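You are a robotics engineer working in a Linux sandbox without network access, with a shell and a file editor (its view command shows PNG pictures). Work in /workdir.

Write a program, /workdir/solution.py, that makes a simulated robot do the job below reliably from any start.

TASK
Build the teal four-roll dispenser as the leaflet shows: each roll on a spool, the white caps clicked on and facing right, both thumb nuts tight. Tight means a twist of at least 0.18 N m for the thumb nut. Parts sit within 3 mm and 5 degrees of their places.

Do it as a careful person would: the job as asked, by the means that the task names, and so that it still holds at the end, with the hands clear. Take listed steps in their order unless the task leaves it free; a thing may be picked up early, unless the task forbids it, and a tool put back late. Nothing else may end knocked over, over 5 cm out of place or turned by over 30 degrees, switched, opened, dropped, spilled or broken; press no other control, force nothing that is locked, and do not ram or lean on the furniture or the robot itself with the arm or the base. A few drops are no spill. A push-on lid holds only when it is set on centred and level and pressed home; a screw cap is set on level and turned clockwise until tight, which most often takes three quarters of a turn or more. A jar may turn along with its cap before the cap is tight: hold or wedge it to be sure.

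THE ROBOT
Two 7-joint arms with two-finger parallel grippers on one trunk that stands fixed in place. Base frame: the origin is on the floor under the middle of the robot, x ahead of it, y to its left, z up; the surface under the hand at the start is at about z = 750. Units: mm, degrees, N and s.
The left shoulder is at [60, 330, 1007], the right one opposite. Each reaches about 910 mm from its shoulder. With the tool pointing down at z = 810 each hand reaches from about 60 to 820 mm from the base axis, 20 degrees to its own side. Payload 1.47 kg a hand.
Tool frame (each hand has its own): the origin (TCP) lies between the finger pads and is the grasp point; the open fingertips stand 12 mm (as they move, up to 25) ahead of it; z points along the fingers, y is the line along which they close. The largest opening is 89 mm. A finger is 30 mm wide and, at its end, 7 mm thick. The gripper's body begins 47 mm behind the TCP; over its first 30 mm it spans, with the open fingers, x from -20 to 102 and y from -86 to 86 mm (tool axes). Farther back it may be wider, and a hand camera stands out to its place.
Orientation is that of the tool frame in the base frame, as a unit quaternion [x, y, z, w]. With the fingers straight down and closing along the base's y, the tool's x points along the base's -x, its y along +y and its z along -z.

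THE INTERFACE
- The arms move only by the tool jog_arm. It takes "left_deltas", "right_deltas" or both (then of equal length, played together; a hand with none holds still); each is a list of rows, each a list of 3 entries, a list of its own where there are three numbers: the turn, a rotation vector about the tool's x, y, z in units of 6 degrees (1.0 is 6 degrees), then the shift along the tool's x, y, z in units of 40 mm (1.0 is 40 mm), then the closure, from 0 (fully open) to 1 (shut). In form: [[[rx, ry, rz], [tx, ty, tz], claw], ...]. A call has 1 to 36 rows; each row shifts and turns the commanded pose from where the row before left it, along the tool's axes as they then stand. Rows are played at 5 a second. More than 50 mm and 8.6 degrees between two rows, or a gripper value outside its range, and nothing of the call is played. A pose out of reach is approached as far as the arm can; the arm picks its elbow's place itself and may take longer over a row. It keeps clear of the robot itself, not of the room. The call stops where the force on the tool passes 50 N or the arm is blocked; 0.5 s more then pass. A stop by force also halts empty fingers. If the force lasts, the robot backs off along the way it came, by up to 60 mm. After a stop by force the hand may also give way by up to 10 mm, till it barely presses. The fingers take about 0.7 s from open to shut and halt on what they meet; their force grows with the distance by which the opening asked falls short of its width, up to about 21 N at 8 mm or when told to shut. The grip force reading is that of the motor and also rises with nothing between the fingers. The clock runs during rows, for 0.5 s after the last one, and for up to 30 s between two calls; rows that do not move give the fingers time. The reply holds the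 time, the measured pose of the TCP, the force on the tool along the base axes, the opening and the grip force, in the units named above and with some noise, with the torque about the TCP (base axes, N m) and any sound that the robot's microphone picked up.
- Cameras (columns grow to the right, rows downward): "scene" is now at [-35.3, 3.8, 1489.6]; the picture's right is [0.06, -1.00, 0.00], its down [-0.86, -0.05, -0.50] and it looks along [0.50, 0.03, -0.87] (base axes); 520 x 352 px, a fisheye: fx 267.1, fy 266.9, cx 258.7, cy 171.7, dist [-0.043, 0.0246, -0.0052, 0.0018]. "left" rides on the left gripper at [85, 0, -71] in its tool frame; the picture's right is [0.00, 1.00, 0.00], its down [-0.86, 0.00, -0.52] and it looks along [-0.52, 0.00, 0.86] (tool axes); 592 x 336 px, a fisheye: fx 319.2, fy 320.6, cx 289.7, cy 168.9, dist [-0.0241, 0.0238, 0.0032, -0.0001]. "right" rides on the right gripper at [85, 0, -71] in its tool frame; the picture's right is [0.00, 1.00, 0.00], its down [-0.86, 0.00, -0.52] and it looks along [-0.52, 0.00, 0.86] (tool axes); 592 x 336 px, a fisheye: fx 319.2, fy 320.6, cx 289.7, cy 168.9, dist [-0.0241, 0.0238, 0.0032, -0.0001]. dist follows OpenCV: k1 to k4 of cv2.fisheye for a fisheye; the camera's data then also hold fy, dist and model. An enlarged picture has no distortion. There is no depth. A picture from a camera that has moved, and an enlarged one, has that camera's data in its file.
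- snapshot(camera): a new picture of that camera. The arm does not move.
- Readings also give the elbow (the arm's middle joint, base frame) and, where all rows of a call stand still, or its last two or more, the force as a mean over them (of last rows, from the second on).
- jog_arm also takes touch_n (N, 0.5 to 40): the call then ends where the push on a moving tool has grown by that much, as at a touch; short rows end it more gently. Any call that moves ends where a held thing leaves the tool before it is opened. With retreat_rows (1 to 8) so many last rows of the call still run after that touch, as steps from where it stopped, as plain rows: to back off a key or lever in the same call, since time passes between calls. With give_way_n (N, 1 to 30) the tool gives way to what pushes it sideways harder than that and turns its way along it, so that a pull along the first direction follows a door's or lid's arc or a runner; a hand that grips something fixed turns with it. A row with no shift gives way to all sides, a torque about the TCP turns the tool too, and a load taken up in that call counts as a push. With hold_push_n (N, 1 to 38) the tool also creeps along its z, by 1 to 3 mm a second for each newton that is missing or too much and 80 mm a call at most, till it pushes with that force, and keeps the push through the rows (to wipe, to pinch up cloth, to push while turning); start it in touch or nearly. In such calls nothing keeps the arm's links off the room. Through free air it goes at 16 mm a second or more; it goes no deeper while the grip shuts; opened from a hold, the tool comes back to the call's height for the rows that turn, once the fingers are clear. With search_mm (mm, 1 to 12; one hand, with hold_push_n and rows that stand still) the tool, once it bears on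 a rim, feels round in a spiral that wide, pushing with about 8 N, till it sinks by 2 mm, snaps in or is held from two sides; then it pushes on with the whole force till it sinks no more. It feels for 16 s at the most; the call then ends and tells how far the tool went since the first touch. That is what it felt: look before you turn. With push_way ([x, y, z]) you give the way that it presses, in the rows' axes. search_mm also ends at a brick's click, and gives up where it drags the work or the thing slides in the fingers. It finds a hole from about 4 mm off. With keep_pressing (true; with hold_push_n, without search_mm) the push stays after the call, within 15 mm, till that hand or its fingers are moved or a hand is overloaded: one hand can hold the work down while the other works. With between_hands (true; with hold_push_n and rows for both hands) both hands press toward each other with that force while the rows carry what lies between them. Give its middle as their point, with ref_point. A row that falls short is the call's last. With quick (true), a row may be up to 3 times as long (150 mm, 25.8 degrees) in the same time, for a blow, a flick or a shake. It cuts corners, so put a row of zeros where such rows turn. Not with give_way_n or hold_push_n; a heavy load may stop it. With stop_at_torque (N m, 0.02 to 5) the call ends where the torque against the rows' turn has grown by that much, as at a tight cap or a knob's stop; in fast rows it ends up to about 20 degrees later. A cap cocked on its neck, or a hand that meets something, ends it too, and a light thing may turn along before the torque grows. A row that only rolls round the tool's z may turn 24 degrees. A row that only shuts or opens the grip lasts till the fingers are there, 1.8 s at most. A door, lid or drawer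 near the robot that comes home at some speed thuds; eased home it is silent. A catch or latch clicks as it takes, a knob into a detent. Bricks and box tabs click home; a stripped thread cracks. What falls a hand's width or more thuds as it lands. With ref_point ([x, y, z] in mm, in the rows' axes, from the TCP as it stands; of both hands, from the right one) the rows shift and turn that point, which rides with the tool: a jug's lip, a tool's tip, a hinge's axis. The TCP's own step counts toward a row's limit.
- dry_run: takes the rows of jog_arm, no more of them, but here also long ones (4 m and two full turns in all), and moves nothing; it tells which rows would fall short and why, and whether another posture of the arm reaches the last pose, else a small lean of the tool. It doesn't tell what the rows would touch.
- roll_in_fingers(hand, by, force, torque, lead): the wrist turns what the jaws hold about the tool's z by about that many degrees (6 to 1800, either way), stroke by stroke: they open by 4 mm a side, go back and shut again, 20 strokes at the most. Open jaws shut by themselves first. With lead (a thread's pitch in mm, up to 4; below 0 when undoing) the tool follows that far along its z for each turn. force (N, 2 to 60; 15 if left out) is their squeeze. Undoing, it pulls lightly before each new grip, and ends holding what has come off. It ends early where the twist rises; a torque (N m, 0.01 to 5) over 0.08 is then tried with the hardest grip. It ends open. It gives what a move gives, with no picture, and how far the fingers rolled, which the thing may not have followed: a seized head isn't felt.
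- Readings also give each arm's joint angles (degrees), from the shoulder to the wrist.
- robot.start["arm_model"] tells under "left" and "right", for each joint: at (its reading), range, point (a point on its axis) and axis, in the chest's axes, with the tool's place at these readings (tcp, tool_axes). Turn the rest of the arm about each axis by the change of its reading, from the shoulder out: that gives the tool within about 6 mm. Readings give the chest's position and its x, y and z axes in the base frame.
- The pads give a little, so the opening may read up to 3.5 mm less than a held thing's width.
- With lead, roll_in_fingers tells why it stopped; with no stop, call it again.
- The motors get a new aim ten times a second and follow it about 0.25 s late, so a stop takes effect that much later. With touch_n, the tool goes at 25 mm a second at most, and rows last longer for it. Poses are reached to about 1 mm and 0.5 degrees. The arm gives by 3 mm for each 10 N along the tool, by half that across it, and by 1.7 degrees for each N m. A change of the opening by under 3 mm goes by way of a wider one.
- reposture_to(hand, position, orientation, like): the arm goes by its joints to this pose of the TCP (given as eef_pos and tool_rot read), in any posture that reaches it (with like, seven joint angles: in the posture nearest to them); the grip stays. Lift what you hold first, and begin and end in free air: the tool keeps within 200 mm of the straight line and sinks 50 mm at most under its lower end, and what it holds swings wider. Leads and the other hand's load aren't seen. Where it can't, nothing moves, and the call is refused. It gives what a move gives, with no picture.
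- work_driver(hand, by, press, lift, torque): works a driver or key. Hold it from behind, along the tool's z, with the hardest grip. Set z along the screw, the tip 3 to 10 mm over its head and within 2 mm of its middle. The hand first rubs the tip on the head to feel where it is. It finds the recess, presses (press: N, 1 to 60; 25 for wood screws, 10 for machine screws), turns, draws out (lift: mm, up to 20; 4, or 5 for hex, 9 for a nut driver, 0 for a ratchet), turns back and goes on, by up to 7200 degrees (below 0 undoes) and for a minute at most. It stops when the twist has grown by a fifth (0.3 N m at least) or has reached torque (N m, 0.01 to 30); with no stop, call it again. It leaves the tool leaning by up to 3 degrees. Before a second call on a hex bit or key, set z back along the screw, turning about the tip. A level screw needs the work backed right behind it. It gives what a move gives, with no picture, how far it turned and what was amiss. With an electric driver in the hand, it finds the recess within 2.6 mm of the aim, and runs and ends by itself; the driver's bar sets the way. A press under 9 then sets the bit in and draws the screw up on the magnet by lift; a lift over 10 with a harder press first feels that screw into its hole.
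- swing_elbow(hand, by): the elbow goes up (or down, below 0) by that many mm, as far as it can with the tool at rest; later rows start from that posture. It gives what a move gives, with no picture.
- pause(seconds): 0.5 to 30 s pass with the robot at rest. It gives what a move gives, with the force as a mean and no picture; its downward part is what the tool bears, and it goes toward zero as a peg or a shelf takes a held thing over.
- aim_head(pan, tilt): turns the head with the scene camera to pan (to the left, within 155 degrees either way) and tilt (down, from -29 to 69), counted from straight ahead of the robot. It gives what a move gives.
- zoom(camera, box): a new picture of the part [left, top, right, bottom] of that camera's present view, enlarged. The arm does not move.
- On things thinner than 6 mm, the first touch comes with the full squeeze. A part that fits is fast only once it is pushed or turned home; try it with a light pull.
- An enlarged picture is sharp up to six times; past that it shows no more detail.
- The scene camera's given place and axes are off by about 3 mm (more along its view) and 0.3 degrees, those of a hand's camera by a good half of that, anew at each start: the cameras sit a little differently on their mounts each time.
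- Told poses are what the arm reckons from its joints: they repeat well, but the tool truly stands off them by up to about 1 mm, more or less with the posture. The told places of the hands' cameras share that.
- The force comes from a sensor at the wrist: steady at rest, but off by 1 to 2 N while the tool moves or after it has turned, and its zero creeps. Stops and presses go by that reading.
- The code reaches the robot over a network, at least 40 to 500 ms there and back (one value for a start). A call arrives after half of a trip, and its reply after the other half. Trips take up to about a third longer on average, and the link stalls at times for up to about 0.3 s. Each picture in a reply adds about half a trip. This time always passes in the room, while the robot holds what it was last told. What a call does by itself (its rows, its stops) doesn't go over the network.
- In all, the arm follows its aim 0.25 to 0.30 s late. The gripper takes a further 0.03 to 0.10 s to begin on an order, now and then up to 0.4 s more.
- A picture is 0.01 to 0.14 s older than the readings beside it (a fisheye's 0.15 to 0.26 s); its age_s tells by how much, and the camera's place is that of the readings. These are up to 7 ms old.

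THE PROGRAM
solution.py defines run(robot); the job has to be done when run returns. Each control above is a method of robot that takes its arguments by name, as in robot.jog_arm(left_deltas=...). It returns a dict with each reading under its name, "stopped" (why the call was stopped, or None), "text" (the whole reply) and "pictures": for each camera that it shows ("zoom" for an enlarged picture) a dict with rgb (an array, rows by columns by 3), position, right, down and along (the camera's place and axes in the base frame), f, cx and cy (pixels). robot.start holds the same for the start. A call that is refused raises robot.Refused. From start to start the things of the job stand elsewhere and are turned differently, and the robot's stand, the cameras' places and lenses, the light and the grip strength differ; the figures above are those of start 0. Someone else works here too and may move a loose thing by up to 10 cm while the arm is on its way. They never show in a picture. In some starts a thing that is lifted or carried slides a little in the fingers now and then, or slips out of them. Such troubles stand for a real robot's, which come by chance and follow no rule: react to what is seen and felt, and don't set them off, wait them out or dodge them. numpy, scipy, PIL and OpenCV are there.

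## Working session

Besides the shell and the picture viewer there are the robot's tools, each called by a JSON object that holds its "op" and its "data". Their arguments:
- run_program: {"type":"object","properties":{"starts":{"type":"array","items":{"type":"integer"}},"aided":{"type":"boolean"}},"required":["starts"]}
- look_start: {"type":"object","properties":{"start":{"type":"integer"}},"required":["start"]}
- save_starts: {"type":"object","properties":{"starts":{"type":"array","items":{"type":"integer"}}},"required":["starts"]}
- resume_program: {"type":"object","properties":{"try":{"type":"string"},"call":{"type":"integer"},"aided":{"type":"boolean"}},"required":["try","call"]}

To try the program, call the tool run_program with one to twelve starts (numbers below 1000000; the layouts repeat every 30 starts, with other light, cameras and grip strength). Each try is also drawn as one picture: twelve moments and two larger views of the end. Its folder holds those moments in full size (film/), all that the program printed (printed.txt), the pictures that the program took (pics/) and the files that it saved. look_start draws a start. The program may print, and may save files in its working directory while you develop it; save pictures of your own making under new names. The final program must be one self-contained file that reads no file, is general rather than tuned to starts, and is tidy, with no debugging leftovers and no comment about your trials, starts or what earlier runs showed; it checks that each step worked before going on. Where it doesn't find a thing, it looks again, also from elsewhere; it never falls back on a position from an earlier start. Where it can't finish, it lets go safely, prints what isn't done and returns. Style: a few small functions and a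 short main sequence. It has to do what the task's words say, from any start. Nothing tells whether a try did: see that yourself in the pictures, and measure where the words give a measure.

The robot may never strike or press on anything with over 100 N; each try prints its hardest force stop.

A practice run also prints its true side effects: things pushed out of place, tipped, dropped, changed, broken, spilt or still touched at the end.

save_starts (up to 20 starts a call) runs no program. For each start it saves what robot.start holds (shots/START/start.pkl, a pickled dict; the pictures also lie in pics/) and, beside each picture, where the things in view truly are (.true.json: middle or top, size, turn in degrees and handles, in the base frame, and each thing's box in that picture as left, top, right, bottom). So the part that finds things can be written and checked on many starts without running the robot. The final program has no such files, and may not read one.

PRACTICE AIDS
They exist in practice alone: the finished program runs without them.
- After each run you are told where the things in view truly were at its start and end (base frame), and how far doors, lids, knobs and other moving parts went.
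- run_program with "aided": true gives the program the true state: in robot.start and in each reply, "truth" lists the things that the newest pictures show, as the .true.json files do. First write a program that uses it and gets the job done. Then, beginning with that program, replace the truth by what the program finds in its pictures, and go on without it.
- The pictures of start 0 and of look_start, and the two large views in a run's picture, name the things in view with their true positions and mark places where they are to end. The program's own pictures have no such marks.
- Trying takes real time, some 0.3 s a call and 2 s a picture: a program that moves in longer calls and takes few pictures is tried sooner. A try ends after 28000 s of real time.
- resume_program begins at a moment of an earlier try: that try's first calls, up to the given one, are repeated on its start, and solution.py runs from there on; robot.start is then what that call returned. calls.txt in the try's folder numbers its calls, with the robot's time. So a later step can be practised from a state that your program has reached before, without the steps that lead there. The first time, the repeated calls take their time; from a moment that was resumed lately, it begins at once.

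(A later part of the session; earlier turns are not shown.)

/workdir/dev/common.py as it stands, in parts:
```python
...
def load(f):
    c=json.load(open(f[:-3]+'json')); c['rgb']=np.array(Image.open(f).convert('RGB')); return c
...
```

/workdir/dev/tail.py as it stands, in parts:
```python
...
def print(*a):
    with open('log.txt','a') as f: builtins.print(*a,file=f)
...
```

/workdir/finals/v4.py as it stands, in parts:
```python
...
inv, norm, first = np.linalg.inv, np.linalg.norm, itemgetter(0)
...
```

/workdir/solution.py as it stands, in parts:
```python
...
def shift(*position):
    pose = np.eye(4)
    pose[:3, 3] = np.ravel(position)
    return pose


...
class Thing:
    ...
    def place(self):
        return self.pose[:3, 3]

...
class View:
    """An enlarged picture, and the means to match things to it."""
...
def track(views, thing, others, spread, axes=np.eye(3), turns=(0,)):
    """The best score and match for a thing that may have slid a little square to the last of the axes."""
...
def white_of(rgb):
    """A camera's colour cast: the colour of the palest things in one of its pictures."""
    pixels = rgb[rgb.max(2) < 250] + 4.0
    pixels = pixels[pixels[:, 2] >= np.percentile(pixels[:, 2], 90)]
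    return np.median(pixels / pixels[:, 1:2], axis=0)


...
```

{"op": "run_program", "data": {"starts": [4012,4013,4014,4015,4016,4017,4018,4019,4020,4021,4022,4030]}}

```text
start 4012: the program ran to its end; ended at 1311 s after 663 calls; force stops 0; side effects: none; picture: runs/063_start4012/film.png
truly, at the start (base frame, mm): reel support middle [762.0, -122.0, 785.0], turned 180.0 degrees; reel support middle [720.0, -122.0, 785.0], turned 180.0 degrees; reel support middle [678.0, -122.0, 785.0], turned 180.0 degrees; tape spool middle [646.0, 157.0, 767.0], turned 178.0 degrees; orange tape roll middle [691.0, -28.0, 759.0], turned -174.0 degrees; tape spool middle [570.0, 133.0, 771.0], turned 180.0 degrees; green tape roll middle [303.0, 136.0, 759.0], turned 149.0 degrees; tape spool middle [500.0, 133.0, 771.0], turned 180.0 degrees; cream tape roll middle [695.0, 72.0, 759.0], turned -179.0 degrees; tape spool middle [387.0, 100.0, 765.0], turned 179.0 degrees; blue tape roll middle [796.0, 75.0, 759.0], turned 125.0 degrees; tear plate middle [535.0, 61.0, 764.0], turned 180.0 degrees; spool cap middle [323.0, 43.0, 765.0], turned 180.0 degrees; spool cap middle [323.0, -27.0, 765.0], turned 180.0 degrees; spool cap middle [323.0, -97.0, 765.0], turned 180.0 degrees; spool cap middle [295.0, -179.0, 760.0], turned -11.0 degrees
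truly, at the end (base frame, mm): reel support middle [492.0, -108.0, 787.0], turned -180.0 degrees; reel support middle [578.0, -108.0, 787.0], turned -180.0 degrees; reel support middle [535.0, -108.0, 787.0], turned 180.0 degrees; tape spool middle [604.0, -108.0, 806.0], turned 90.0 degrees; orange tape roll middle [598.0, -108.0, 805.0], turned 90.0 degrees; tape spool middle [518.0, -108.0, 806.0], turned 90.0 degrees; green tape roll middle [557.0, -108.0, 805.0], turned 90.0 degrees; tape spool middle [475.0, -108.0, 806.0], turned 90.0 degrees; cream tape roll middle [513.0, -108.0, 805.0], turned 90.0 degrees; tape spool middle [562.0, -108.0, 806.0], turned -90.0 degrees; blue tape roll middle [470.0, -107.0, 805.0], turned -90.0 degrees; tear plate middle [536.0, -9.0, 807.0], turned 180.0 degrees; spool cap middle [503.0, -108.0, 806.0], turned 90.0 degrees; spool cap middle [546.0, -108.0, 806.0], turned 90.0 degrees; spool cap middle [588.0, -108.0, 806.0], turned -89.0 degrees; spool cap middle [460.0, -108.0, 806.0], turned -90.0 degrees
The dispenser is built.

start 4013: the program ran to its end; ended at 1244 s after 632 calls; force stops 0; side effects: none; picture: runs/063_start4013/film.png
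truly, at the start (base frame, mm): reel support middle [762.0, -122.0, 785.0], turned 180.0 degrees; reel support middle [720.0, -122.0, 785.0], turned 180.0 degrees; reel support middle [678.0, -122.0, 785.0], turned 180.0 degrees; tape spool middle [640.0, 133.0, 771.0], turned 180.0 degrees; orange tape roll middle [685.0, -15.0, 759.0], turned -177.0 degrees; tape spool middle [570.0, 133.0, 771.0], turned -180.0 degrees; green tape roll middle [316.0, 138.0, 759.0], turned 1.0 degrees; tape spool middle [500.0, 133.0, 771.0], turned -180.0 degrees; cream tape roll middle [772.0, 105.0, 759.0], turned -45.0 degrees; tape spool middle [430.0, 133.0, 771.0], turned -180.0 degrees; blue tape roll middle [796.0, -15.0, 759.0], turned -94.0 degrees; tear plate middle [516.0, 75.0, 764.0], turned -178.0 degrees; spool cap middle [323.0, 43.0, 765.0], turned -180.0 degrees; spool cap middle [323.0, -27.0, 765.0], turned 180.0 degrees; spool cap middle [323.0, -97.0, 765.0], turned 180.0 degrees; spool cap middle [323.0, -167.0, 765.0], turned -180.0 degrees
truly, at the end (base frame, mm): reel support middle [492.0, -108.0, 787.0], turned -180.0 degrees; reel support middle [578.0, -108.0, 787.0], turned -180.0 degrees; reel support middle [535.0, -108.0, 787.0], turned -180.0 degrees; tape spool middle [605.0, -108.0, 806.0], turned 90.0 degrees; orange tape roll middle [600.0, -108.0, 805.0], turned 90.0 degrees; tape spool middle [519.0, -108.0, 806.0], turned 90.0 degrees; green tape roll middle [556.0, -108.0, 805.0], turned -90.0 degrees; tape spool middle [476.0, -108.0, 806.0], turned 90.0 degrees; cream tape roll middle [514.0, -108.0, 805.0], turned -90.0 degrees; tape spool middle [562.0, -108.0, 806.0], turned -90.0 degrees; blue tape roll middle [471.0,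 -108.0, 805.0], turned 90.0 degrees; tear plate middle [535.0, -9.0, 807.0], turned -180.0 degrees; spool cap middle [504.0, -108.0, 806.0], turned 90.0 degrees; spool cap middle [546.0, -108.0, 806.0], turned 89.0 degrees; spool cap middle [590.0, -108.0, 806.0], turned -89.0 degrees; spool cap middle [460.0, -108.0, 806.0], turned 90.0 degrees
The dispenser is built.

start 4014: the program ran to its end; ended at 1456 s after 650 calls; force stops 0; side effects: none; picture: runs/063_start4014/film.png
truly, at the start (base frame, mm): reel support middle [762.0, -122.0, 785.0], turned 180.0 degrees; reel support middle [720.0, -122.0, 785.0], turned 180.0 degrees; reel support middle [678.0, -122.0, 785.0], turned 180.0 degrees; tape spool middle [640.0, 133.0, 771.0], turned 180.0 degrees; orange tape roll middle [685.0, 40.0, 759.0], turned 180.0 degrees; tape spool middle [559.0, 176.0, 765.0], turned 0.0 degrees; green tape roll middle [340.0, 143.0, 759.0], turned -178.0 degrees; tape spool middle [500.0, 133.0, 771.0], turned 180.0 degrees; cream tape roll middle [786.0, 83.0, 759.0], turned 94.0 degrees; tape spool middle [430.0, 133.0, 771.0], turned 180.0 degrees; blue tape roll middle [766.0, -10.0, 759.0], turned 90.0 degrees; tear plate middle [531.0, 58.0, 764.0], turned 178.0 degrees; spool cap middle [323.0, 43.0, 765.0], turned 180.0 degrees; spool cap middle [323.0, -27.0, 765.0], turned 180.0 degrees; spool cap middle [323.0, -97.0, 765.0], turned 180.0 degrees; spool cap middle [323.0, -167.0, 765.0], turned 180.0 degrees
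truly, at the end (base frame, mm): reel support middle [491.0, -108.0, 787.0], turned 180.0 degrees; reel support middle [577.0, -109.0, 787.0], turned 180.0 degrees; reel support middle [534.0, -108.0, 787.0], turned 180.0 degrees; tape spool middle [603.0, -109.0, 806.0], turned 90.0 degrees; orange tape roll middle [598.0, -109.0, 805.0], turned 90.0 degrees; tape spool middle [518.0, -108.0, 806.0], turned -90.0 degrees; green tape roll middle [555.0, -108.0, 805.0], turned -90.0 degrees; tape spool middle [474.0, -108.0, 806.0], turned 90.0 degrees; cream tape roll middle [513.0, -107.0, 805.0], turned -90.0 degrees; tape spool middle [560.0, -108.0, 806.0], turned -90.0 degrees; blue tape roll middle [469.0, -108.0, 805.0], turned -90.0 degrees; tear plate middle [534.0, -9.0, 807.0], turned 179.0 degrees; spool cap middle [459.0, -108.0, 806.0], turned 89.0 degrees; spool cap middle [545.0, -108.0, 806.0], turned 89.0 degrees; spool cap middle [588.0, -109.0, 806.0], turned -90.0 degrees; spool cap middle [503.0, -108.0, 806.0], turned -90.0 degrees
The dispenser is built.

start 4015: the program ran to its end; ended at 1372 s after 664 calls; force stops 0; side effects: none; picture: runs/063_start4015/film.png
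truly, at the start (base frame, mm): reel support middle [762.0, -122.0, 785.0], turned 180.0 degrees; reel support middle [720.0, -122.0, 785.0], turned 180.0 degrees; reel support middle [678.0, -122.0, 785.0], turned 180.0 degrees; tape spool middle [640.0, 133.0, 771.0], turned 180.0 degrees; orange tape roll middle [665.0, 53.0, 759.0], turned 177.0 degrees; tape spool middle [570.0, 133.0, 771.0], turned -180.0 degrees; green tape roll middle [323.0, 145.0, 759.0], turned -174.0 degrees; tape spool middle [500.0, 133.0, 771.0], turned -180.0 degrees; cream tape roll middle [769.0, 71.0, 759.0], turned -43.0 degrees; tape spool middle [412.0, 162.0, 766.0], turned -77.0 degrees; blue tape roll middle [778.0, -33.0, 759.0], turned -19.0 degrees; tear plate middle [494.0, 66.0, 764.0], turned -175.0 degrees; spool cap middle [323.0, 43.0, 765.0], turned -180.0 degrees; spool cap middle [323.0, -27.0, 765.0], turned 180.0 degrees; spool cap middle [300.0, -123.0, 761.0], turned 77.0 degrees; spool cap middle [331.0, -238.0, 759.0], turned 15.0 degrees
truly, at the end (base frame, mm): reel support middle [492.0, -108.0, 787.0], turned -180.0 degrees; reel support middle [578.0, -108.0, 787.0], turned -180.0 degrees; reel support middle [535.0, -108.0, 787.0], turned -180.0 degrees; tape spool middle [605.0, -107.0, 806.0], turned 90.0 degrees; orange tape roll middle [600.0, -107.0, 805.0], turned 90.0 degrees; tape spool middle [519.0, -108.0, 806.0], turned 90.0 degrees; green tape roll middle [558.0, -109.0, 805.0], turned 91.0 degrees; tape spool middle [476.0, -109.0, 806.0], turned 91.0 degrees; cream tape roll middle [514.0, -108.0, 805.0], turned -90.0 degrees; tape spool middle [563.0, -109.0, 806.0], turned 91.0 degrees; blue tape roll middle [471.0, -109.0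, 805.0], turned -89.0 degrees; tear plate middle [534.0, -8.0, 807.0], turned -180.0 degrees; spool cap middle [504.0, -108.0, 806.0], turned -90.0 degrees; spool cap middle [547.0, -109.0, 806.0], turned 91.0 degrees; spool cap middle [461.0, -109.0, 806.0], turned 91.0 degrees; spool cap middle [589.0, -108.0, 806.0], turned 91.0 degrees
The dispenser is built.

start 4016: the program ran to its end; ended at 1510 s after 688 calls; force stops 0; side effects: none; picture: runs/063_start4016/film.png
truly, at the start (base frame, mm): reel support middle [762.0, -222.0, 785.0], turned 180.0 degrees; reel support middle [720.0, -222.0, 785.0], turned 180.0 degrees; reel support middle [678.0, -222.0, 785.0], turned 180.0 degrees; tape spool middle [652.0, 79.0, 765.0], turned 87.0 degrees; orange tape roll middle [700.0, -47.0, 759.0], turned -34.0 degrees; tape spool middle [570.0, 33.0, 771.0], turned 180.0 degrees; green tape roll middle [330.0, 44.0, 759.0], turned -171.0 degrees; tape spool middle [500.0, 33.0, 771.0], turned 180.0 degrees; cream tape roll middle [742.0, 51.0, 759.0], turned -19.0 degrees; tape spool middle [430.0, 33.0, 771.0], turned 180.0 degrees; blue tape roll middle [795.0, -115.0, 759.0], turned -8.0 degrees; tear plate middle [536.0, -36.0, 764.0], turned -175.0 degrees; spool cap middle [323.0, -57.0, 765.0], turned 180.0 degrees; spool cap middle [323.0, -127.0, 765.0], turned 180.0 degrees; spool cap middle [323.0, -197.0, 765.0], turned 180.0 degrees; spool cap middle [323.0, -267.0, 765.0], turned 180.0 degrees
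truly, at the end (base frame, mm): reel support middle [539.0, -203.0, 787.0], turned -177.0 degrees; reel support middle [582.0, -201.0, 787.0], turned -177.0 degrees; reel support middle [496.0, -206.0, 787.0], turned -177.0 degrees; tape spool middle [609.0, -199.0, 806.0], turned 94.0 degrees; orange tape roll middle [603.0, -200.0, 805.0], turned -86.0 degrees; tape spool middle [523.0, -205.0, 806.0], turned 93.0 degrees; green tape roll middle [560.0, -203.0, 805.0], turned 93.0 degrees; tape spool middle [479.0, -207.0, 806.0], turned 93.0 degrees; cream tape roll middle [518.0, -205.0, 805.0], turned -87.0 degrees; tape spool middle [566.0, -202.0, 806.0], turned -87.0 degrees; blue tape roll middle [474.0, -208.0, 805.0], turned -87.0 degrees; tear plate middle [534.0, -103.0, 807.0], turned -177.0 degrees; spool cap middle [550.0, -203.0, 806.0], turned -86.0 degrees; spool cap middle [508.0, -206.0, 806.0], turned 93.0 degrees; spool cap middle [593.0, -201.0, 806.0], turned 94.0 degrees; spool cap middle [464.0, -208.0, 806.0], turned 93.0 degrees
The dispenser is built.

start 4017: the program ran to its end; ended at 1271 s after 627 calls; force stops 0; side effects: none; picture: runs/063_start4017/film.png
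truly, at the start (base frame, mm): reel support middle [762.0, -122.0, 785.0], turned 180.0 degrees; reel support middle [720.0, -122.0, 785.0], turned 180.0 degrees; reel support middle [678.0, -122.0, 785.0], turned 180.0 degrees; tape spool middle [640.0, 133.0, 771.0], turned 180.0 degrees; orange tape roll middle [693.0, -29.0, 759.0], turned 165.0 degrees; tape spool middle [570.0, 133.0, 771.0], turned -180.0 degrees; green tape roll middle [335.0, 134.0, 759.0], turned 128.0 degrees; tape spool middle [500.0, 133.0, 771.0], turned -180.0 degrees; cream tape roll middle [750.0, 114.0, 759.0], turned -112.0 degrees; tape spool middle [430.0, 133.0, 771.0], turned -180.0 degrees; blue tape roll middle [804.0, -35.0, 759.0], turned 145.0 degrees; tear plate middle [533.0, 61.0, 764.0], turned -175.0 degrees; spool cap middle [323.0, 43.0, 765.0], turned -180.0 degrees; spool cap middle [323.0, -27.0, 765.0], turned 180.0 degrees; spool cap middle [323.0, -97.0, 765.0], turned 180.0 degrees; spool cap middle [323.0, -167.0, 765.0], turned -180.0 degrees
truly, at the end (base frame, mm): reel support middle [492.0, -108.0, 787.0], turned -180.0 degrees; reel support middle [578.0, -108.0, 787.0], turned -180.0 degrees; reel support middle [535.0, -108.0, 787.0], turned -180.0 degrees; tape spool middle [605.0, -108.0, 806.0], turned 90.0 degrees; orange tape roll middle [600.0, -109.0, 805.0], turned 90.0 degrees; tape spool middle [519.0, -109.0, 806.0], turned 90.0 degrees; green tape roll middle [557.0, -109.0, 805.0], turned -90.0 degrees; tape spool middle [476.0, -109.0, 806.0], turned 91.0 degrees; cream tape roll middle [514.0, -109.0, 805.0], turned -90.0 degrees; tape spool middle [562.0, -109.0, 806.0], turned 90.0 degrees; blue tape roll middle [471.0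, -109.0, 805.0], turned 90.0 degrees; tear plate middle [534.0, -8.0, 807.0], turned -180.0 degrees; spool cap middle [504.0, -109.0, 806.0], turned 90.0 degrees; spool cap middle [547.0, -109.0, 806.0], turned 90.0 degrees; spool cap middle [590.0, -109.0, 806.0], turned -89.0 degrees; spool cap middle [460.0, -109.0, 806.0], turned 102.0 degrees
The dispenser is built.

start 4018: the program ran to its end; ended at 1302 s after 661 calls; force stops 0; side effects: none; picture: runs/063_start4018/film.png
truly, at the start (base frame, mm): reel support middle [762.0, -122.0, 785.0], turned 180.0 degrees; reel support middle [720.0, -122.0, 785.0], turned 180.0 degrees; reel support middle [678.0, -122.0, 785.0], turned 180.0 degrees; tape spool middle [640.0, 133.0, 771.0], turned 180.0 degrees; orange tape roll middle [702.0, -24.0, 759.0], turned -170.0 degrees; tape spool middle [570.0, 133.0, 771.0], turned -180.0 degrees; green tape roll middle [300.0, 149.0, 759.0], turned 65.0 degrees; tape spool middle [497.0, 157.0, 767.0], turned -176.0 degrees; cream tape roll middle [783.0, 114.0, 759.0], turned -147.0 degrees; tape spool middle [430.0, 133.0, 771.0], turned -180.0 degrees; blue tape roll middle [788.0, -4.0, 759.0], turned -109.0 degrees; tear plate middle [460.0, 53.0, 762.0], turned -179.0 degrees; spool cap middle [323.0, 43.0, 765.0], turned -180.0 degrees; spool cap middle [323.0, -27.0, 765.0], turned 180.0 degrees; spool cap middle [323.0, -97.0, 765.0], turned 180.0 degrees; spool cap middle [290.0, -189.0, 760.0], turned 44.0 degrees
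truly, at the end (base frame, mm): reel support middle [492.0, -108.0, 787.0], turned 180.0 degrees; reel support middle [578.0, -108.0, 787.0], turned -180.0 degrees; reel support middle [535.0, -108.0, 787.0], turned 180.0 degrees; tape spool middle [604.0, -108.0, 806.0], turned 90.0 degrees; orange tape roll middle [599.0, -108.0, 805.0], turned 90.0 degrees; tape spool middle [519.0, -108.0, 806.0], turned 90.0 degrees; green tape roll middle [557.0, -108.0, 805.0], turned -90.0 degrees; tape spool middle [476.0, -108.0, 806.0], turned 90.0 degrees; cream tape roll middle [514.0, -108.0, 805.0], turned 90.0 degrees; tape spool middle [562.0, -108.0, 806.0], turned -90.0 degrees; blue tape roll middle [471.0, -107.0, 805.0], turned 88.0 degrees; tear plate middle [534.0, -8.0, 807.0], turned -180.0 degrees; spool cap middle [504.0, -108.0, 806.0], turned 90.0 degrees; spool cap middle [461.0, -108.0, 806.0], turned 90.0 degrees; spool cap middle [589.0, -108.0, 806.0], turned 90.0 degrees; spool cap middle [546.0, -108.0, 806.0], turned -90.0 degrees
The dispenser is built.

start 4019: the program ran to its end; ended at 1428 s after 656 calls; force stops 0; side effects: none; picture: runs/063_start4019/film.png
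truly, at the start (base frame, mm): reel support middle [762.0, -122.0, 785.0], turned 180.0 degrees; reel support middle [720.0, -122.0, 785.0], turned 180.0 degrees; reel support middle [678.0, -122.0, 785.0], turned 180.0 degrees; tape spool middle [640.0, 133.0, 771.0], turned 180.0 degrees; orange tape roll middle [705.0, 55.0, 759.0], turned -176.0 degrees; tape spool middle [570.0, 133.0, 771.0], turned -180.0 degrees; green tape roll middle [274.0, 127.0, 759.0], turned 148.0 degrees; tape spool middle [500.0, 133.0, 771.0], turned -180.0 degrees; cream tape roll middle [746.0, 146.0, 759.0], turned -116.0 degrees; tape spool middle [438.0, 161.0, 766.0], turned 85.0 degrees; blue tape roll middle [794.0, 4.0, 759.0], turned -116.0 degrees; tear plate middle [516.0, 78.0, 764.0], turned 179.0 degrees; spool cap middle [371.0, 69.0, 759.0], turned -94.0 degrees; spool cap middle [323.0, -27.0, 765.0], turned 180.0 degrees; spool cap middle [323.0, -97.0, 765.0], turned 180.0 degrees; spool cap middle [323.0, -167.0, 765.0], turned -180.0 degrees
truly, at the end (base frame, mm): reel support middle [491.0, -108.0, 787.0], turned 180.0 degrees; reel support middle [578.0, -108.0, 787.0], turned 180.0 degrees; reel support middle [535.0, -108.0, 787.0], turned 180.0 degrees; tape spool middle [604.0, -108.0, 806.0], turned 90.0 degrees; orange tape roll middle [599.0, -108.0, 805.0], turned 90.0 degrees; tape spool middle [519.0, -107.0, 806.0], turned 90.0 degrees; green tape roll middle [556.0, -107.0, 805.0], turned -90.0 degrees; tape spool middle [475.0, -107.0, 806.0], turned 90.0 degrees; cream tape roll middle [514.0, -107.0, 805.0], turned -90.0 degrees; tape spool middle [561.0, -107.0, 806.0], turned -90.0 degrees; blue tape roll middle [470.0, -107.0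, 805.0], turned -90.0 degrees; tear plate middle [535.0, -8.0, 807.0], turned -180.0 degrees; spool cap middle [460.0, -107.0, 806.0], turned -90.0 degrees; spool cap middle [546.0, -107.0, 806.0], turned 90.0 degrees; spool cap middle [589.0, -108.0, 806.0], turned -90.0 degrees; spool cap middle [504.0, -107.0, 806.0], turned 90.0 degrees
The dispenser is built.

start 4020: the program ran to its end; ended at 1526 s after 756 calls; force stops 0; side effects: none; picture: runs/063_start4020/film.png
truly, at the start (base frame, mm): reel support middle [762.0, -122.0, 785.0], turned 180.0 degrees; reel support middle [720.0, -122.0, 785.0], turned 180.0 degrees; reel support middle [678.0, -122.0, 785.0], turned 180.0 degrees; tape spool middle [640.0, 133.0, 771.0], turned 180.0 degrees; orange tape roll middle [708.0, -33.0, 759.0], turned 180.0 degrees; tape spool middle [570.0, 133.0, 771.0], turned 180.0 degrees; green tape roll middle [298.0, 154.0, 759.0], turned -84.0 degrees; tape spool middle [497.0, 165.0, 765.0], turned 69.0 degrees; cream tape roll middle [817.0, 111.0, 759.0], turned -124.0 degrees; tape spool middle [430.0, 133.0, 771.0], turned 180.0 degrees; blue tape roll middle [794.0, -39.0, 759.0], turned -103.0 degrees; tear plate middle [533.0, 59.0, 764.0], turned 172.0 degrees; spool cap middle [323.0, 43.0, 765.0], turned 180.0 degrees; spool cap middle [323.0, -27.0, 765.0], turned 180.0 degrees; spool cap middle [323.0, -97.0, 765.0], turned 180.0 degrees; spool cap middle [299.0, -162.0, 761.0], turned -174.0 degrees
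truly, at the end (base frame, mm): reel support middle [492.0, -108.0, 787.0], turned 180.0 degrees; reel support middle [578.0, -108.0, 787.0], turned -180.0 degrees; reel support middle [535.0, -108.0, 787.0], turned -180.0 degrees; tape spool middle [604.0, -107.0, 806.0], turned 90.0 degrees; orange tape roll middle [599.0, -107.0, 805.0], turned 90.0 degrees; tape spool middle [519.0, -107.0, 806.0], turned 89.0 degrees; green tape roll middle [556.0, -107.0, 805.0], turned 90.0 degrees; tape spool middle [475.0, -108.0, 806.0], turned 90.0 degrees; cream tape roll middle [513.0, -107.0, 805.0], turned 90.0 degrees; tape spool middle [561.0, -107.0, 806.0], turned -90.0 degrees; blue tape roll middle [470.0, -108.0, 805.0], turned 90.0 degrees; tear plate middle [535.0, -8.0, 807.0], turned -180.0 degrees; spool cap middle [589.0, -107.0, 806.0], turned -91.0 degrees; spool cap middle [546.0, -107.0, 806.0], turned -90.0 degrees; spool cap middle [502.0, -107.0, 806.0], turned 70.0 degrees; spool cap middle [460.0, -108.0, 806.0], turned -90.0 degrees
making the orange reel: there is no way to grip it
making the green reel: the green roll is not where it was expected
making the blue reel: the cap had to be set down first
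The dispenser is built.

start 4021: the program ran to its end; ended at 1514 s after 662 calls; force stops 0; side effects: none; picture: runs/063_start4021/film.png
truly, at the start (base frame, mm): reel support middle [762.0, -122.0, 785.0], turned 180.0 degrees; reel support middle [720.0, -122.0, 785.0], turned 180.0 degrees; reel support middle [678.0, -122.0, 785.0], turned 180.0 degrees; tape spool middle [652.0, 167.0, 765.0], turned 106.0 degrees; orange tape roll middle [700.0, 11.0, 759.0], turned 154.0 degrees; tape spool middle [570.0, 133.0, 771.0], turned -180.0 degrees; green tape roll middle [356.0, 124.0, 759.0], turned -179.0 degrees; tape spool middle [500.0, 133.0, 771.0], turned -180.0 degrees; cream tape roll middle [750.0, 125.0, 759.0], turned 14.0 degrees; tape spool middle [430.0, 133.0, 771.0], turned -180.0 degrees; blue tape roll middle [795.0, -20.0, 759.0], turned 55.0 degrees; tear plate middle [535.0, 61.0, 764.0], turned 180.0 degrees; spool cap middle [323.0, 43.0, 765.0], turned -180.0 degrees; spool cap middle [323.0, -27.0, 765.0], turned 180.0 degrees; spool cap middle [323.0, -97.0, 765.0], turned 180.0 degrees; spool cap middle [323.0, -167.0, 765.0], turned -180.0 degrees
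truly, at the end (base frame, mm): reel support middle [492.0, -109.0, 787.0], turned -180.0 degrees; reel support middle [578.0, -109.0, 787.0], turned -179.0 degrees; reel support middle [535.0, -108.0, 787.0], turned -180.0 degrees; tape spool middle [604.0, -109.0, 806.0], turned 91.0 degrees; orange tape roll middle [599.0, -109.0, 805.0], turned 91.0 degrees; tape spool middle [518.0, -109.0, 806.0], turned 90.0 degrees; green tape roll middle [557.0, -109.0, 805.0], turned -90.0 degrees; tape spool middle [475.0, -108.0, 806.0], turned 90.0 degrees; cream tape roll middle [512.0, -109.0, 805.0], turned -90.0 degrees; tape spool middle [562.0, -109.0, 806.0], turned -91.0 degrees; blue tape roll middle [470.0, -108.0, 805.0], turned -90.0 degrees; tear plate middle [535.0, -9.0, 807.0], turned -180.0 degrees; spool cap middle [460.0, -108.0, 806.0], turned 90.0 degrees; spool cap middle [589.0, -109.0, 806.0], turned -89.0 degrees; spool cap middle [547.0, -109.0, 806.0], turned 91.0 degrees; spool cap middle [502.0, -109.0, 806.0], turned -90.0 degrees
thumb nut 1: the thumb nut is not where it was expected
The dispenser is built.

start 4022: the program ran to its end; ended at 1353 s after 631 calls; force stops 0; side effects: none; picture: runs/063_start4022/film.png
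truly, at the start (base frame, mm): reel support middle [762.0, -122.0, 785.0], turned 180.0 degrees; reel support middle [720.0, -122.0, 785.0], turned 180.0 degrees; reel support middle [678.0, -122.0, 785.0], turned 180.0 degrees; tape spool middle [640.0, 133.0, 771.0], turned 180.0 degrees; orange tape roll middle [685.0, 12.0, 759.0], turned 178.0 degrees; tape spool middle [570.0, 133.0, 771.0], turned -180.0 degrees; green tape roll middle [332.0, 145.0, 759.0], turned -6.0 degrees; tape spool middle [500.0, 133.0, 771.0], turned -180.0 degrees; cream tape roll middle [724.0, 94.0, 759.0], turned 177.0 degrees; tape spool middle [430.0, 133.0, 771.0], turned -180.0 degrees; blue tape roll middle [791.0, -12.0, 759.0], turned -29.0 degrees; tear plate middle [477.0, 73.0, 763.0], turned -175.0 degrees; spool cap middle [323.0, 43.0, 765.0], turned -180.0 degrees; spool cap middle [323.0, -27.0, 765.0], turned 180.0 degrees; spool cap middle [323.0, -97.0, 765.0], turned 180.0 degrees; spool cap middle [323.0, -167.0, 765.0], turned -180.0 degrees
truly, at the end (base frame, mm): reel support middle [492.0, -109.0, 787.0], turned -180.0 degrees; reel support middle [578.0, -109.0, 787.0], turned -180.0 degrees; reel support middle [535.0, -109.0, 787.0], turned -180.0 degrees; tape spool middle [605.0, -109.0, 806.0], turned 90.0 degrees; orange tape roll middle [600.0, -109.0, 805.0], turned 90.0 degrees; tape spool middle [520.0, -110.0, 806.0], turned 90.0 degrees; green tape roll middle [557.0, -110.0, 805.0], turned 91.0 degrees; tape spool middle [476.0, -110.0, 806.0], turned 89.0 degrees; cream tape roll middle [515.0, -110.0, 805.0], turned -90.0 degrees; tape spool middle [562.0, -109.0, 806.0], turned -89.0 degrees; blue tape roll middle [471.0, -110.0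, 805.0], turned -90.0 degrees; tear plate middle [536.0, -9.0, 807.0], turned -180.0 degrees; spool cap middle [504.0, -110.0, 806.0], turned 90.0 degrees; spool cap middle [547.0, -110.0, 806.0], turned 91.0 degrees; spool cap middle [590.0, -109.0, 806.0], turned -89.0 degrees; spool cap middle [461.0, -110.0, 806.0], turned 89.0 degrees
The dispenser is built.

start 4030: the program ran to its end; ended at 1333 s after 656 calls; force stops 0; side effects: none; picture: runs/063_start4030/film.png
truly, at the start (base frame, mm): reel support middle [762.0, -122.0, 785.0], turned 180.0 degrees; reel support middle [720.0, -122.0, 785.0], turned 180.0 degrees; reel support middle [678.0, -122.0, 785.0], turned 180.0 degrees; tape spool middle [640.0, 133.0, 771.0], turned 180.0 degrees; orange tape roll middle [687.0, 29.0, 759.0], turned 155.0 degrees; tape spool middle [570.0, 133.0, 771.0], turned 180.0 degrees; green tape roll middle [321.0, 125.0, 759.0], turned -146.0 degrees; tape spool middle [500.0, 133.0, 771.0], turned 180.0 degrees; cream tape roll middle [744.0, 139.0, 759.0], turned 133.0 degrees; tape spool middle [430.0, 133.0, 771.0], turned 180.0 degrees; blue tape roll middle [782.0, 17.0, 759.0], turned -41.0 degrees; tear plate middle [534.0, 72.0, 764.0], turned -176.0 degrees; spool cap middle [323.0, 43.0, 765.0], turned 180.0 degrees; spool cap middle [323.0, -27.0, 765.0], turned 180.0 degrees; spool cap middle [323.0, -97.0, 765.0], turned 180.0 degrees; spool cap middle [326.0, -198.0, 761.0], turned 74.0 degrees
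truly, at the end (base frame, mm): reel support middle [491.0, -110.0, 787.0], turned -179.0 degrees; reel support middle [577.0, -110.0, 787.0], turned -179.0 degrees; reel support middle [534.0, -110.0, 787.0], turned -179.0 degrees; tape spool middle [603.0, -110.0, 806.0], turned 91.0 degrees; orange tape roll middle [598.0, -110.0, 805.0], turned 91.0 degrees; tape spool middle [518.0, -110.0, 806.0], turned 91.0 degrees; green tape roll middle [555.0, -110.0, 805.0], turned -90.0 degrees; tape spool middle [474.0, -110.0, 806.0], turned 90.0 degrees; cream tape roll middle [512.0, -110.0, 805.0], turned 91.0 degrees; tape spool middle [560.0, -109.0, 806.0], turned -90.0 degrees; blue tape roll middle [468.0, -110.0, 805.0], turned 90.0 degrees; tear plate middle [533.0, -10.0, 807.0], turned -180.0 degrees; spool cap middle [545.0, -110.0, 806.0], turned -89.0 degrees; spool cap middle [502.0, -110.0, 806.0], turned 91.0 degrees; spool cap middle [588.0, -110.0, 806.0], turned -88.0 degrees; spool cap middle [458.0, -110.0, 806.0], turned 90.0 degrees
making the green reel: it slipped out of the fingers
The dispenser is built.
```

```bash
cd /workdir && for d in runs/063_*; do awk -v d=$d '{if($4=="roll_in_fingers"){s+=$2-t; n++} else if(n){printf "%.0f(%d) ",s,n; s=0;n=0}; t=$2} END{print d}' $d/calls.txt; done; grep roll_in runs/063_start4016/calls.txt | cut -c1-300; ls runs/063_start4016/film; python - <<'E'
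import cv2,glob,numpy as np
ims=[]
for d in sorted(glob.glob('runs/063_*')):
    im=cv2.imread(d+'/film.png'); 
    print(d, im.shape, sorted(glob.glob(d+'/pics/*.png'))[-1])
E
```

```text
154(3) 162(3) runs/063_start4012
153(3) 154(3) runs/063_start4013
154(3) 153(3) runs/063_start4014
154(3) 155(3) runs/063_start4015
155(3) 156(3) runs/063_start4016
146(3) 154(3) runs/063_start4017
157(3) 153(3) runs/063_start4018
157(3) 148(3) runs/063_start4019
154(3) 155(3) runs/063_start4020
155(3) 155(3) runs/063_start4021
157(3) 156(3) runs/063_start4022
156(3) 158(3) runs/063_start4030
214 471.3 s roll_in_fingers
215 531.7 s roll_in_fingers
216 567.0 s roll_in_fingers
257 691.6 s roll_in_fingers
258 751.6 s roll_in_fingers
259 784.6 s roll_in_fingers
00_0s.png
01_40s.png
02_99s.png
03_140s.png
04_216s.png
05_303s.png
06_382s.png
07_629s.png
08_927s.png
09_1143s.png
10_1336s.png
11_1510s.png
runs/063_start4012 (1000, 1280, 3) runs/063_start4012/pics/708_zoom.png
runs/063_start4013 (1000, 1280, 3) runs/063_start4013/pics/677_zoom.png
runs/063_start4014 (1000, 1280, 3) runs/063_start4014/pics/700_zoom.png
runs/063_start4015 (1000, 1280, 3) runs/063_start4015/pics/710_zoom.png
runs/063_start4016 (1000, 1280, 3) runs/063_start4016/pics/737_zoom.png
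runs/063_start4017 (1000, 1280, 3) runs/063_start4017/pics/673_zoom.png
runs/063_start4018 (1000, 1280, 3) runs/063_start4018/pics/707_zoom.png
runs/063_start4019 (1000, 1280, 3) runs/063_start4019/pics/704_zoom.png
runs/063_start4020 (1000, 1280, 3) runs/063_start4020/pics/804_zoom.png
runs/063_start4021 (1000, 1280, 3) runs/063_start4021/pics/713_zoom.png
runs/063_start4022 (1000, 1280, 3) runs/063_start4022/pics/677_zoom.png
runs/063_start4030 (1000, 1280, 3) runs/063_start4030/pics/700_zoom.png
```

```bash
cd /workdir && python - <<'E'
import cv2,glob,json,numpy as np
tiles=[]
for d in sorted(glob.glob('runs/063_*')):
    fs=sorted(glob.glob(d+'/pics/*_zoom.png'))
    for f in reversed(fs):
        j=json.load(open(f[:-4]+'.json'))
        if j['position'][2]>1400: break
    im=cv2.imread(f)
    off=-100 if '4016' in d else 0
    p=np.array([535,-55+off,800])-j['position']
    u=j['cx']+j['f']*p@j['right']/(p@j['along']); v=j['cy']+j['f']*p@j['down']/(p@j['along'])
    s=int(j['f']*125/np.linalg.norm(p))
    t=cv2.resize(im[int(v)-s:int(v)+s,int(u)-s:int(u)+s],(320,320),interpolation=cv2.INTER_CUBIC)
    cv2.putText(t,d[-4:],(4,18),0,0.6,(0,255,255),2); tiles.append(t)
cv2.imwrite('pics/m.png',np.vstack([np.hstack(tiles[i:i+4]) for i in (0,4,8)]))
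tiles=[]
for d in sorted(glob.glob('runs/063_*')):
    fs=sorted(glob.glob(d+'/pics/*_zoom.png'))
    t=cv2.resize(cv2.imread(fs[-1]),(320,320),interpolation=cv2.INTER_AREA)
    cv2.putText(t,d[-4:],(4,18),0,0.6,(0,255,255),2); tiles.append(t)
cv2.imwrite('pics/m2.png',np.vstack([np.hstack(tiles[i:i+4]) for i in (0,4,8)]))
E
```

```text
(no output)
```

View /workdir/pics/m.png

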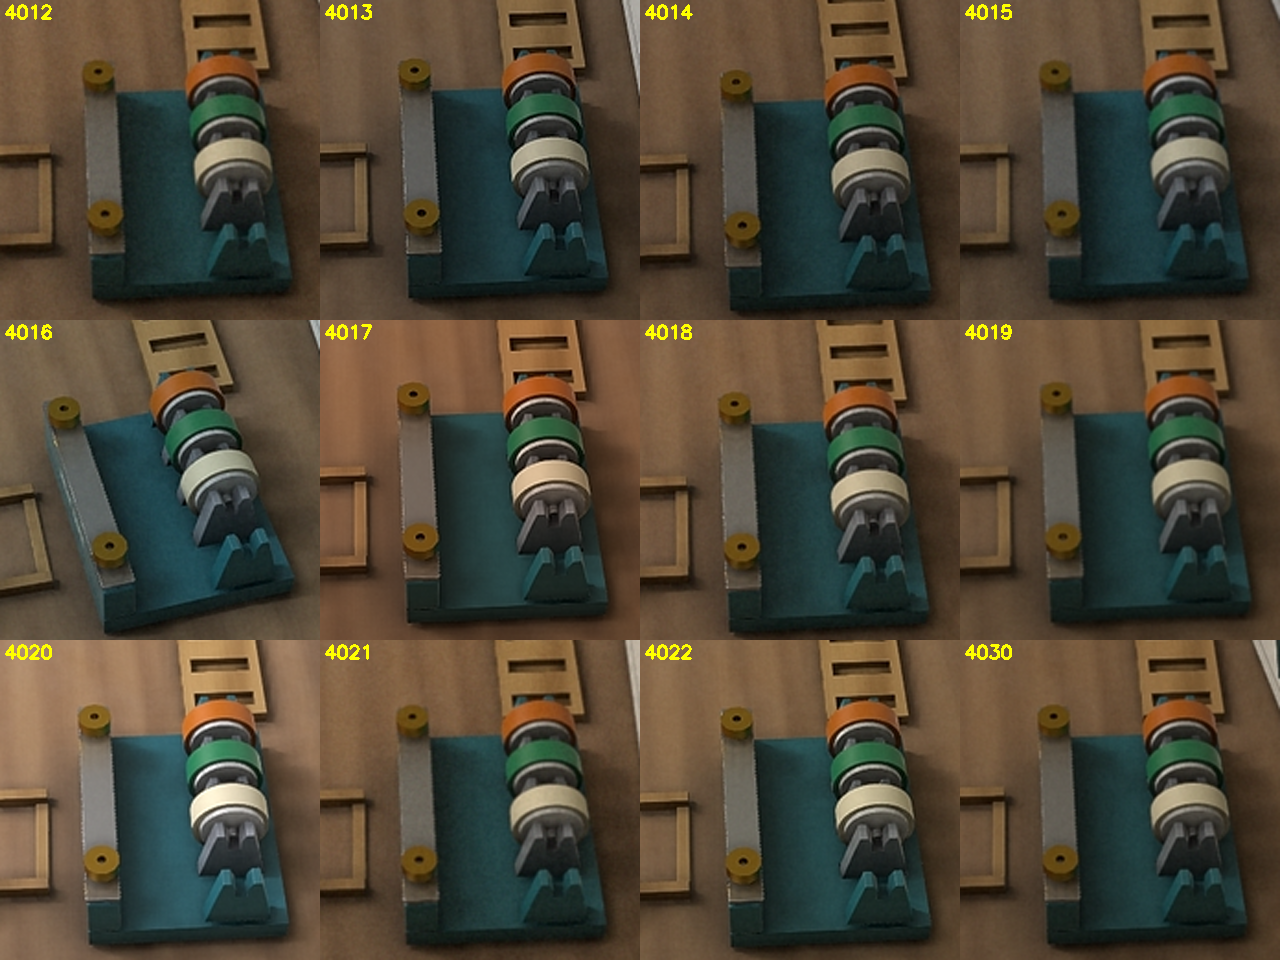

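View /workdir/pics/m2.png

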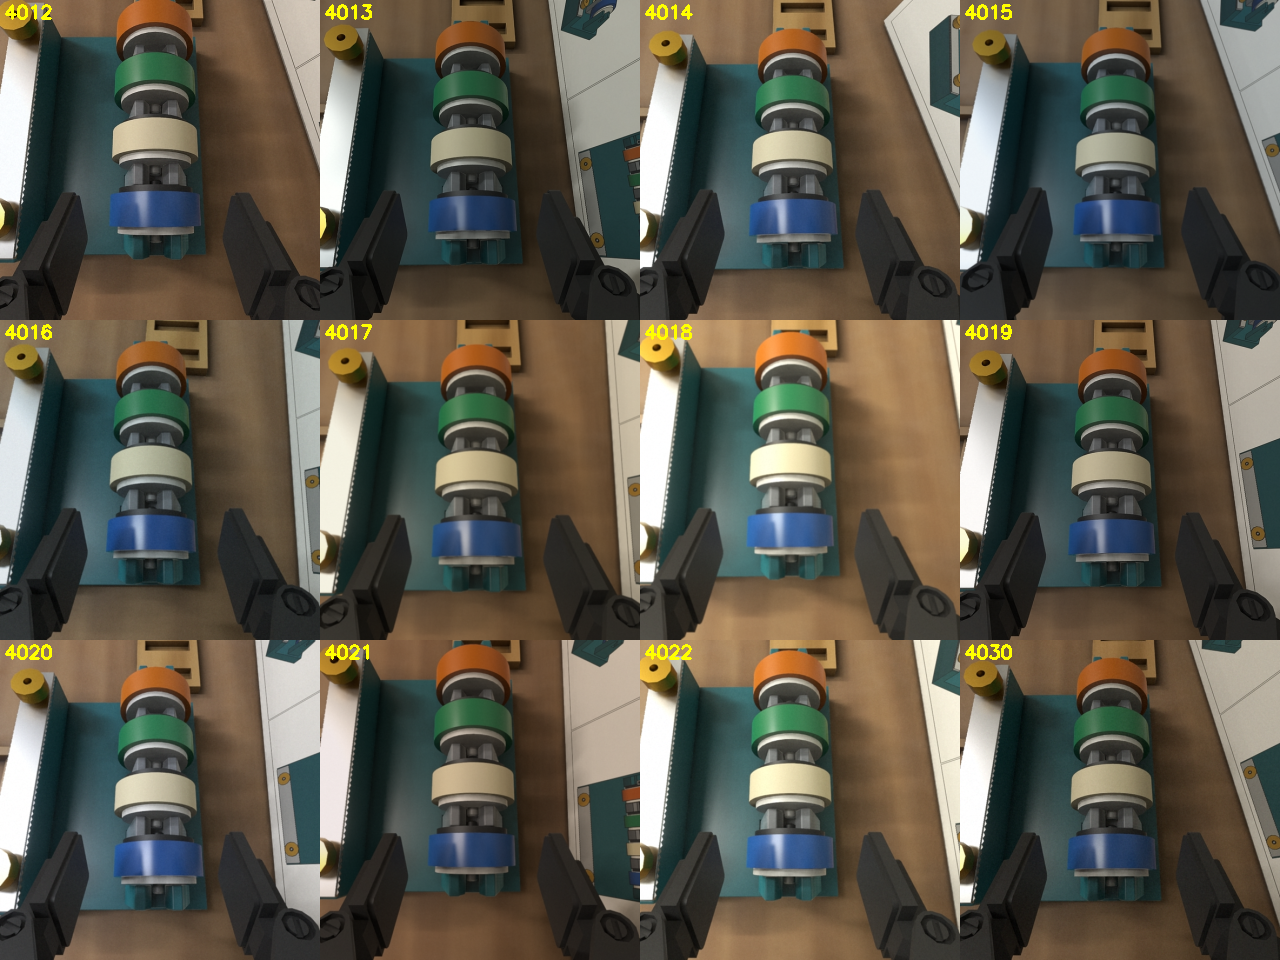

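```bash
cd /workdir && timeout 250 python - <<'E'
import cv2,glob,json,numpy as np
import solution as S
d='runs/063_start4016'
base=S.Thing(S.BASE,S.shift(535,-208,750))
white=S.white_of(cv2.imread(sorted(glob.glob(d+'/pics/*scene.png'))[0])[...,::-1]) if glob.glob(d+'/pics/*scene.png') else np.ones(3)
for f in sorted(glob.glob(d+'/pics/*_zoom.png')):
    j=json.load(open(f[:-4]+'.json'))
    if j['position'][2]<1400: continue
    j['rgb']=cv2.imread(f)[...,::-1]/white
    v=S.View(j,np.eye(4))
    sc,seen=S.track([v],base,(),S.LEVEL)
    base=seen
    print(f[-12:],round(sc,2),seen.place.round(1),np.degrees(np.arctan2(seen.pose[1,0],seen.pose[0,0])).round(1))
E
grep -n "zoom\|roll_in" runs/063_start4016/calls.txt | head -50 | tr '\n' ';'
```

```text
015_zoom.png 0.69 [ 537.3 -204.8  750. ] 0.1
017_zoom.png 0.71 [ 535.6 -200.5  750. ] 0.1
020_zoom.png 0.71 [ 536.  -200.5  750. ] 0.2
035_zoom.png 0.75 [ 535.8 -200.7  749.9] 0.1
036_zoom.png 0.76 [ 535.8 -200.7  749.9] 0.1
038_zoom.png 0.76 [ 535.9 -200.7  749.9] 0.2
081_zoom.png 0.72 [ 535.8 -200.8  749.8] 0.1
123_zoom.png 0.67 [ 533.2 -201.9  749.8] -0.9
162_zoom.png 0.6 [ 533.  -201.9  749.8] -0.9
214_zoom.png 0.44 [ 537.6 -195.6  749.8] 3.1
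262_zoom.png 0.44 [ 539.1 -195.2  749.8] 3.5
310_zoom.png 0.42 [ 539.6 -195.   749.7] 3.5
399_zoom.png 0.43 [ 539.8 -195.   749.7] 3.5
438_zoom.png 0.37 [ 538.9 -195.5  749.7] 3.0
492_zoom.png 0.36 [ 537.  -195.8  749.7] 2.6
529_zoom.png 0.34 [ 536.3 -196.1  749.6] 2.4
593_zoom.png 0.34 [ 536.6 -196.   749.6] 2.4
632_zoom.png 0.36 [ 541.6 -196.1  749.6] 3.0
706_zoom.png 0.37 [ 541.5 -195.8  749.6] 3.1
9:9 13.9 s zoom;12:12 17.8 s zoom;14:14 20.2 s zoom;16:16 28.2 s zoom;23:23 40.6 s zoom;28:28 50.0 s zoom;29:29 51.9 s zoom;30:30 82.3 s zoom;38:38 93.5 s zoom;49:49 110.8 s zoom;57:57 126.9 s zoom;64:64 135.8 s zoom;72:72 147.1 s zoom;85:85 168.5 s zoom;93:93 198.8 s zoom;100:100 208.6 s zoom;108:108 220.5 s zoom;120:120 240.2 s zoom;128:128 256.2 s zoom;135:135 266.1 s zoom;142:142 278.4 s zoom;153:153 296.8 s zoom;156:156 300.7 s zoom;164:164 328.5 s zoom;167:167 332.3 s zoom;173:173 343.6 s zoom;182:182 358.1 s zoom;191:191 373.6 s zoom;202:202 389.7 s zoom;210:210 405.8 s zoom;214:214 471.3 s roll_in_fingers;215:215 531.7 s roll_in_fingers;216:216 567.0 s roll_in_fingers;219:219 570.3 s zoom;224:224 578.4 s zoom;232:232 589.9 s zoom;244:244 608.6 s zoom;247:247 612.3 s zoom;254:254 624.4 s zoom;257:257 691.6 s roll_in_fingers;258:258 751.6 s roll_in_fingers;259:259 784.6 s roll_in_fingers;262:262 788.4 s zoom;267:267 795.5 s zoom;273:273 805.9 s zoom;283:283 823.0 s zoom;291:291 838.0 s zoom;295:295 844.7 s zoom;306:306 862.1 s zoom;312:312 873.3 s zoom;
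```

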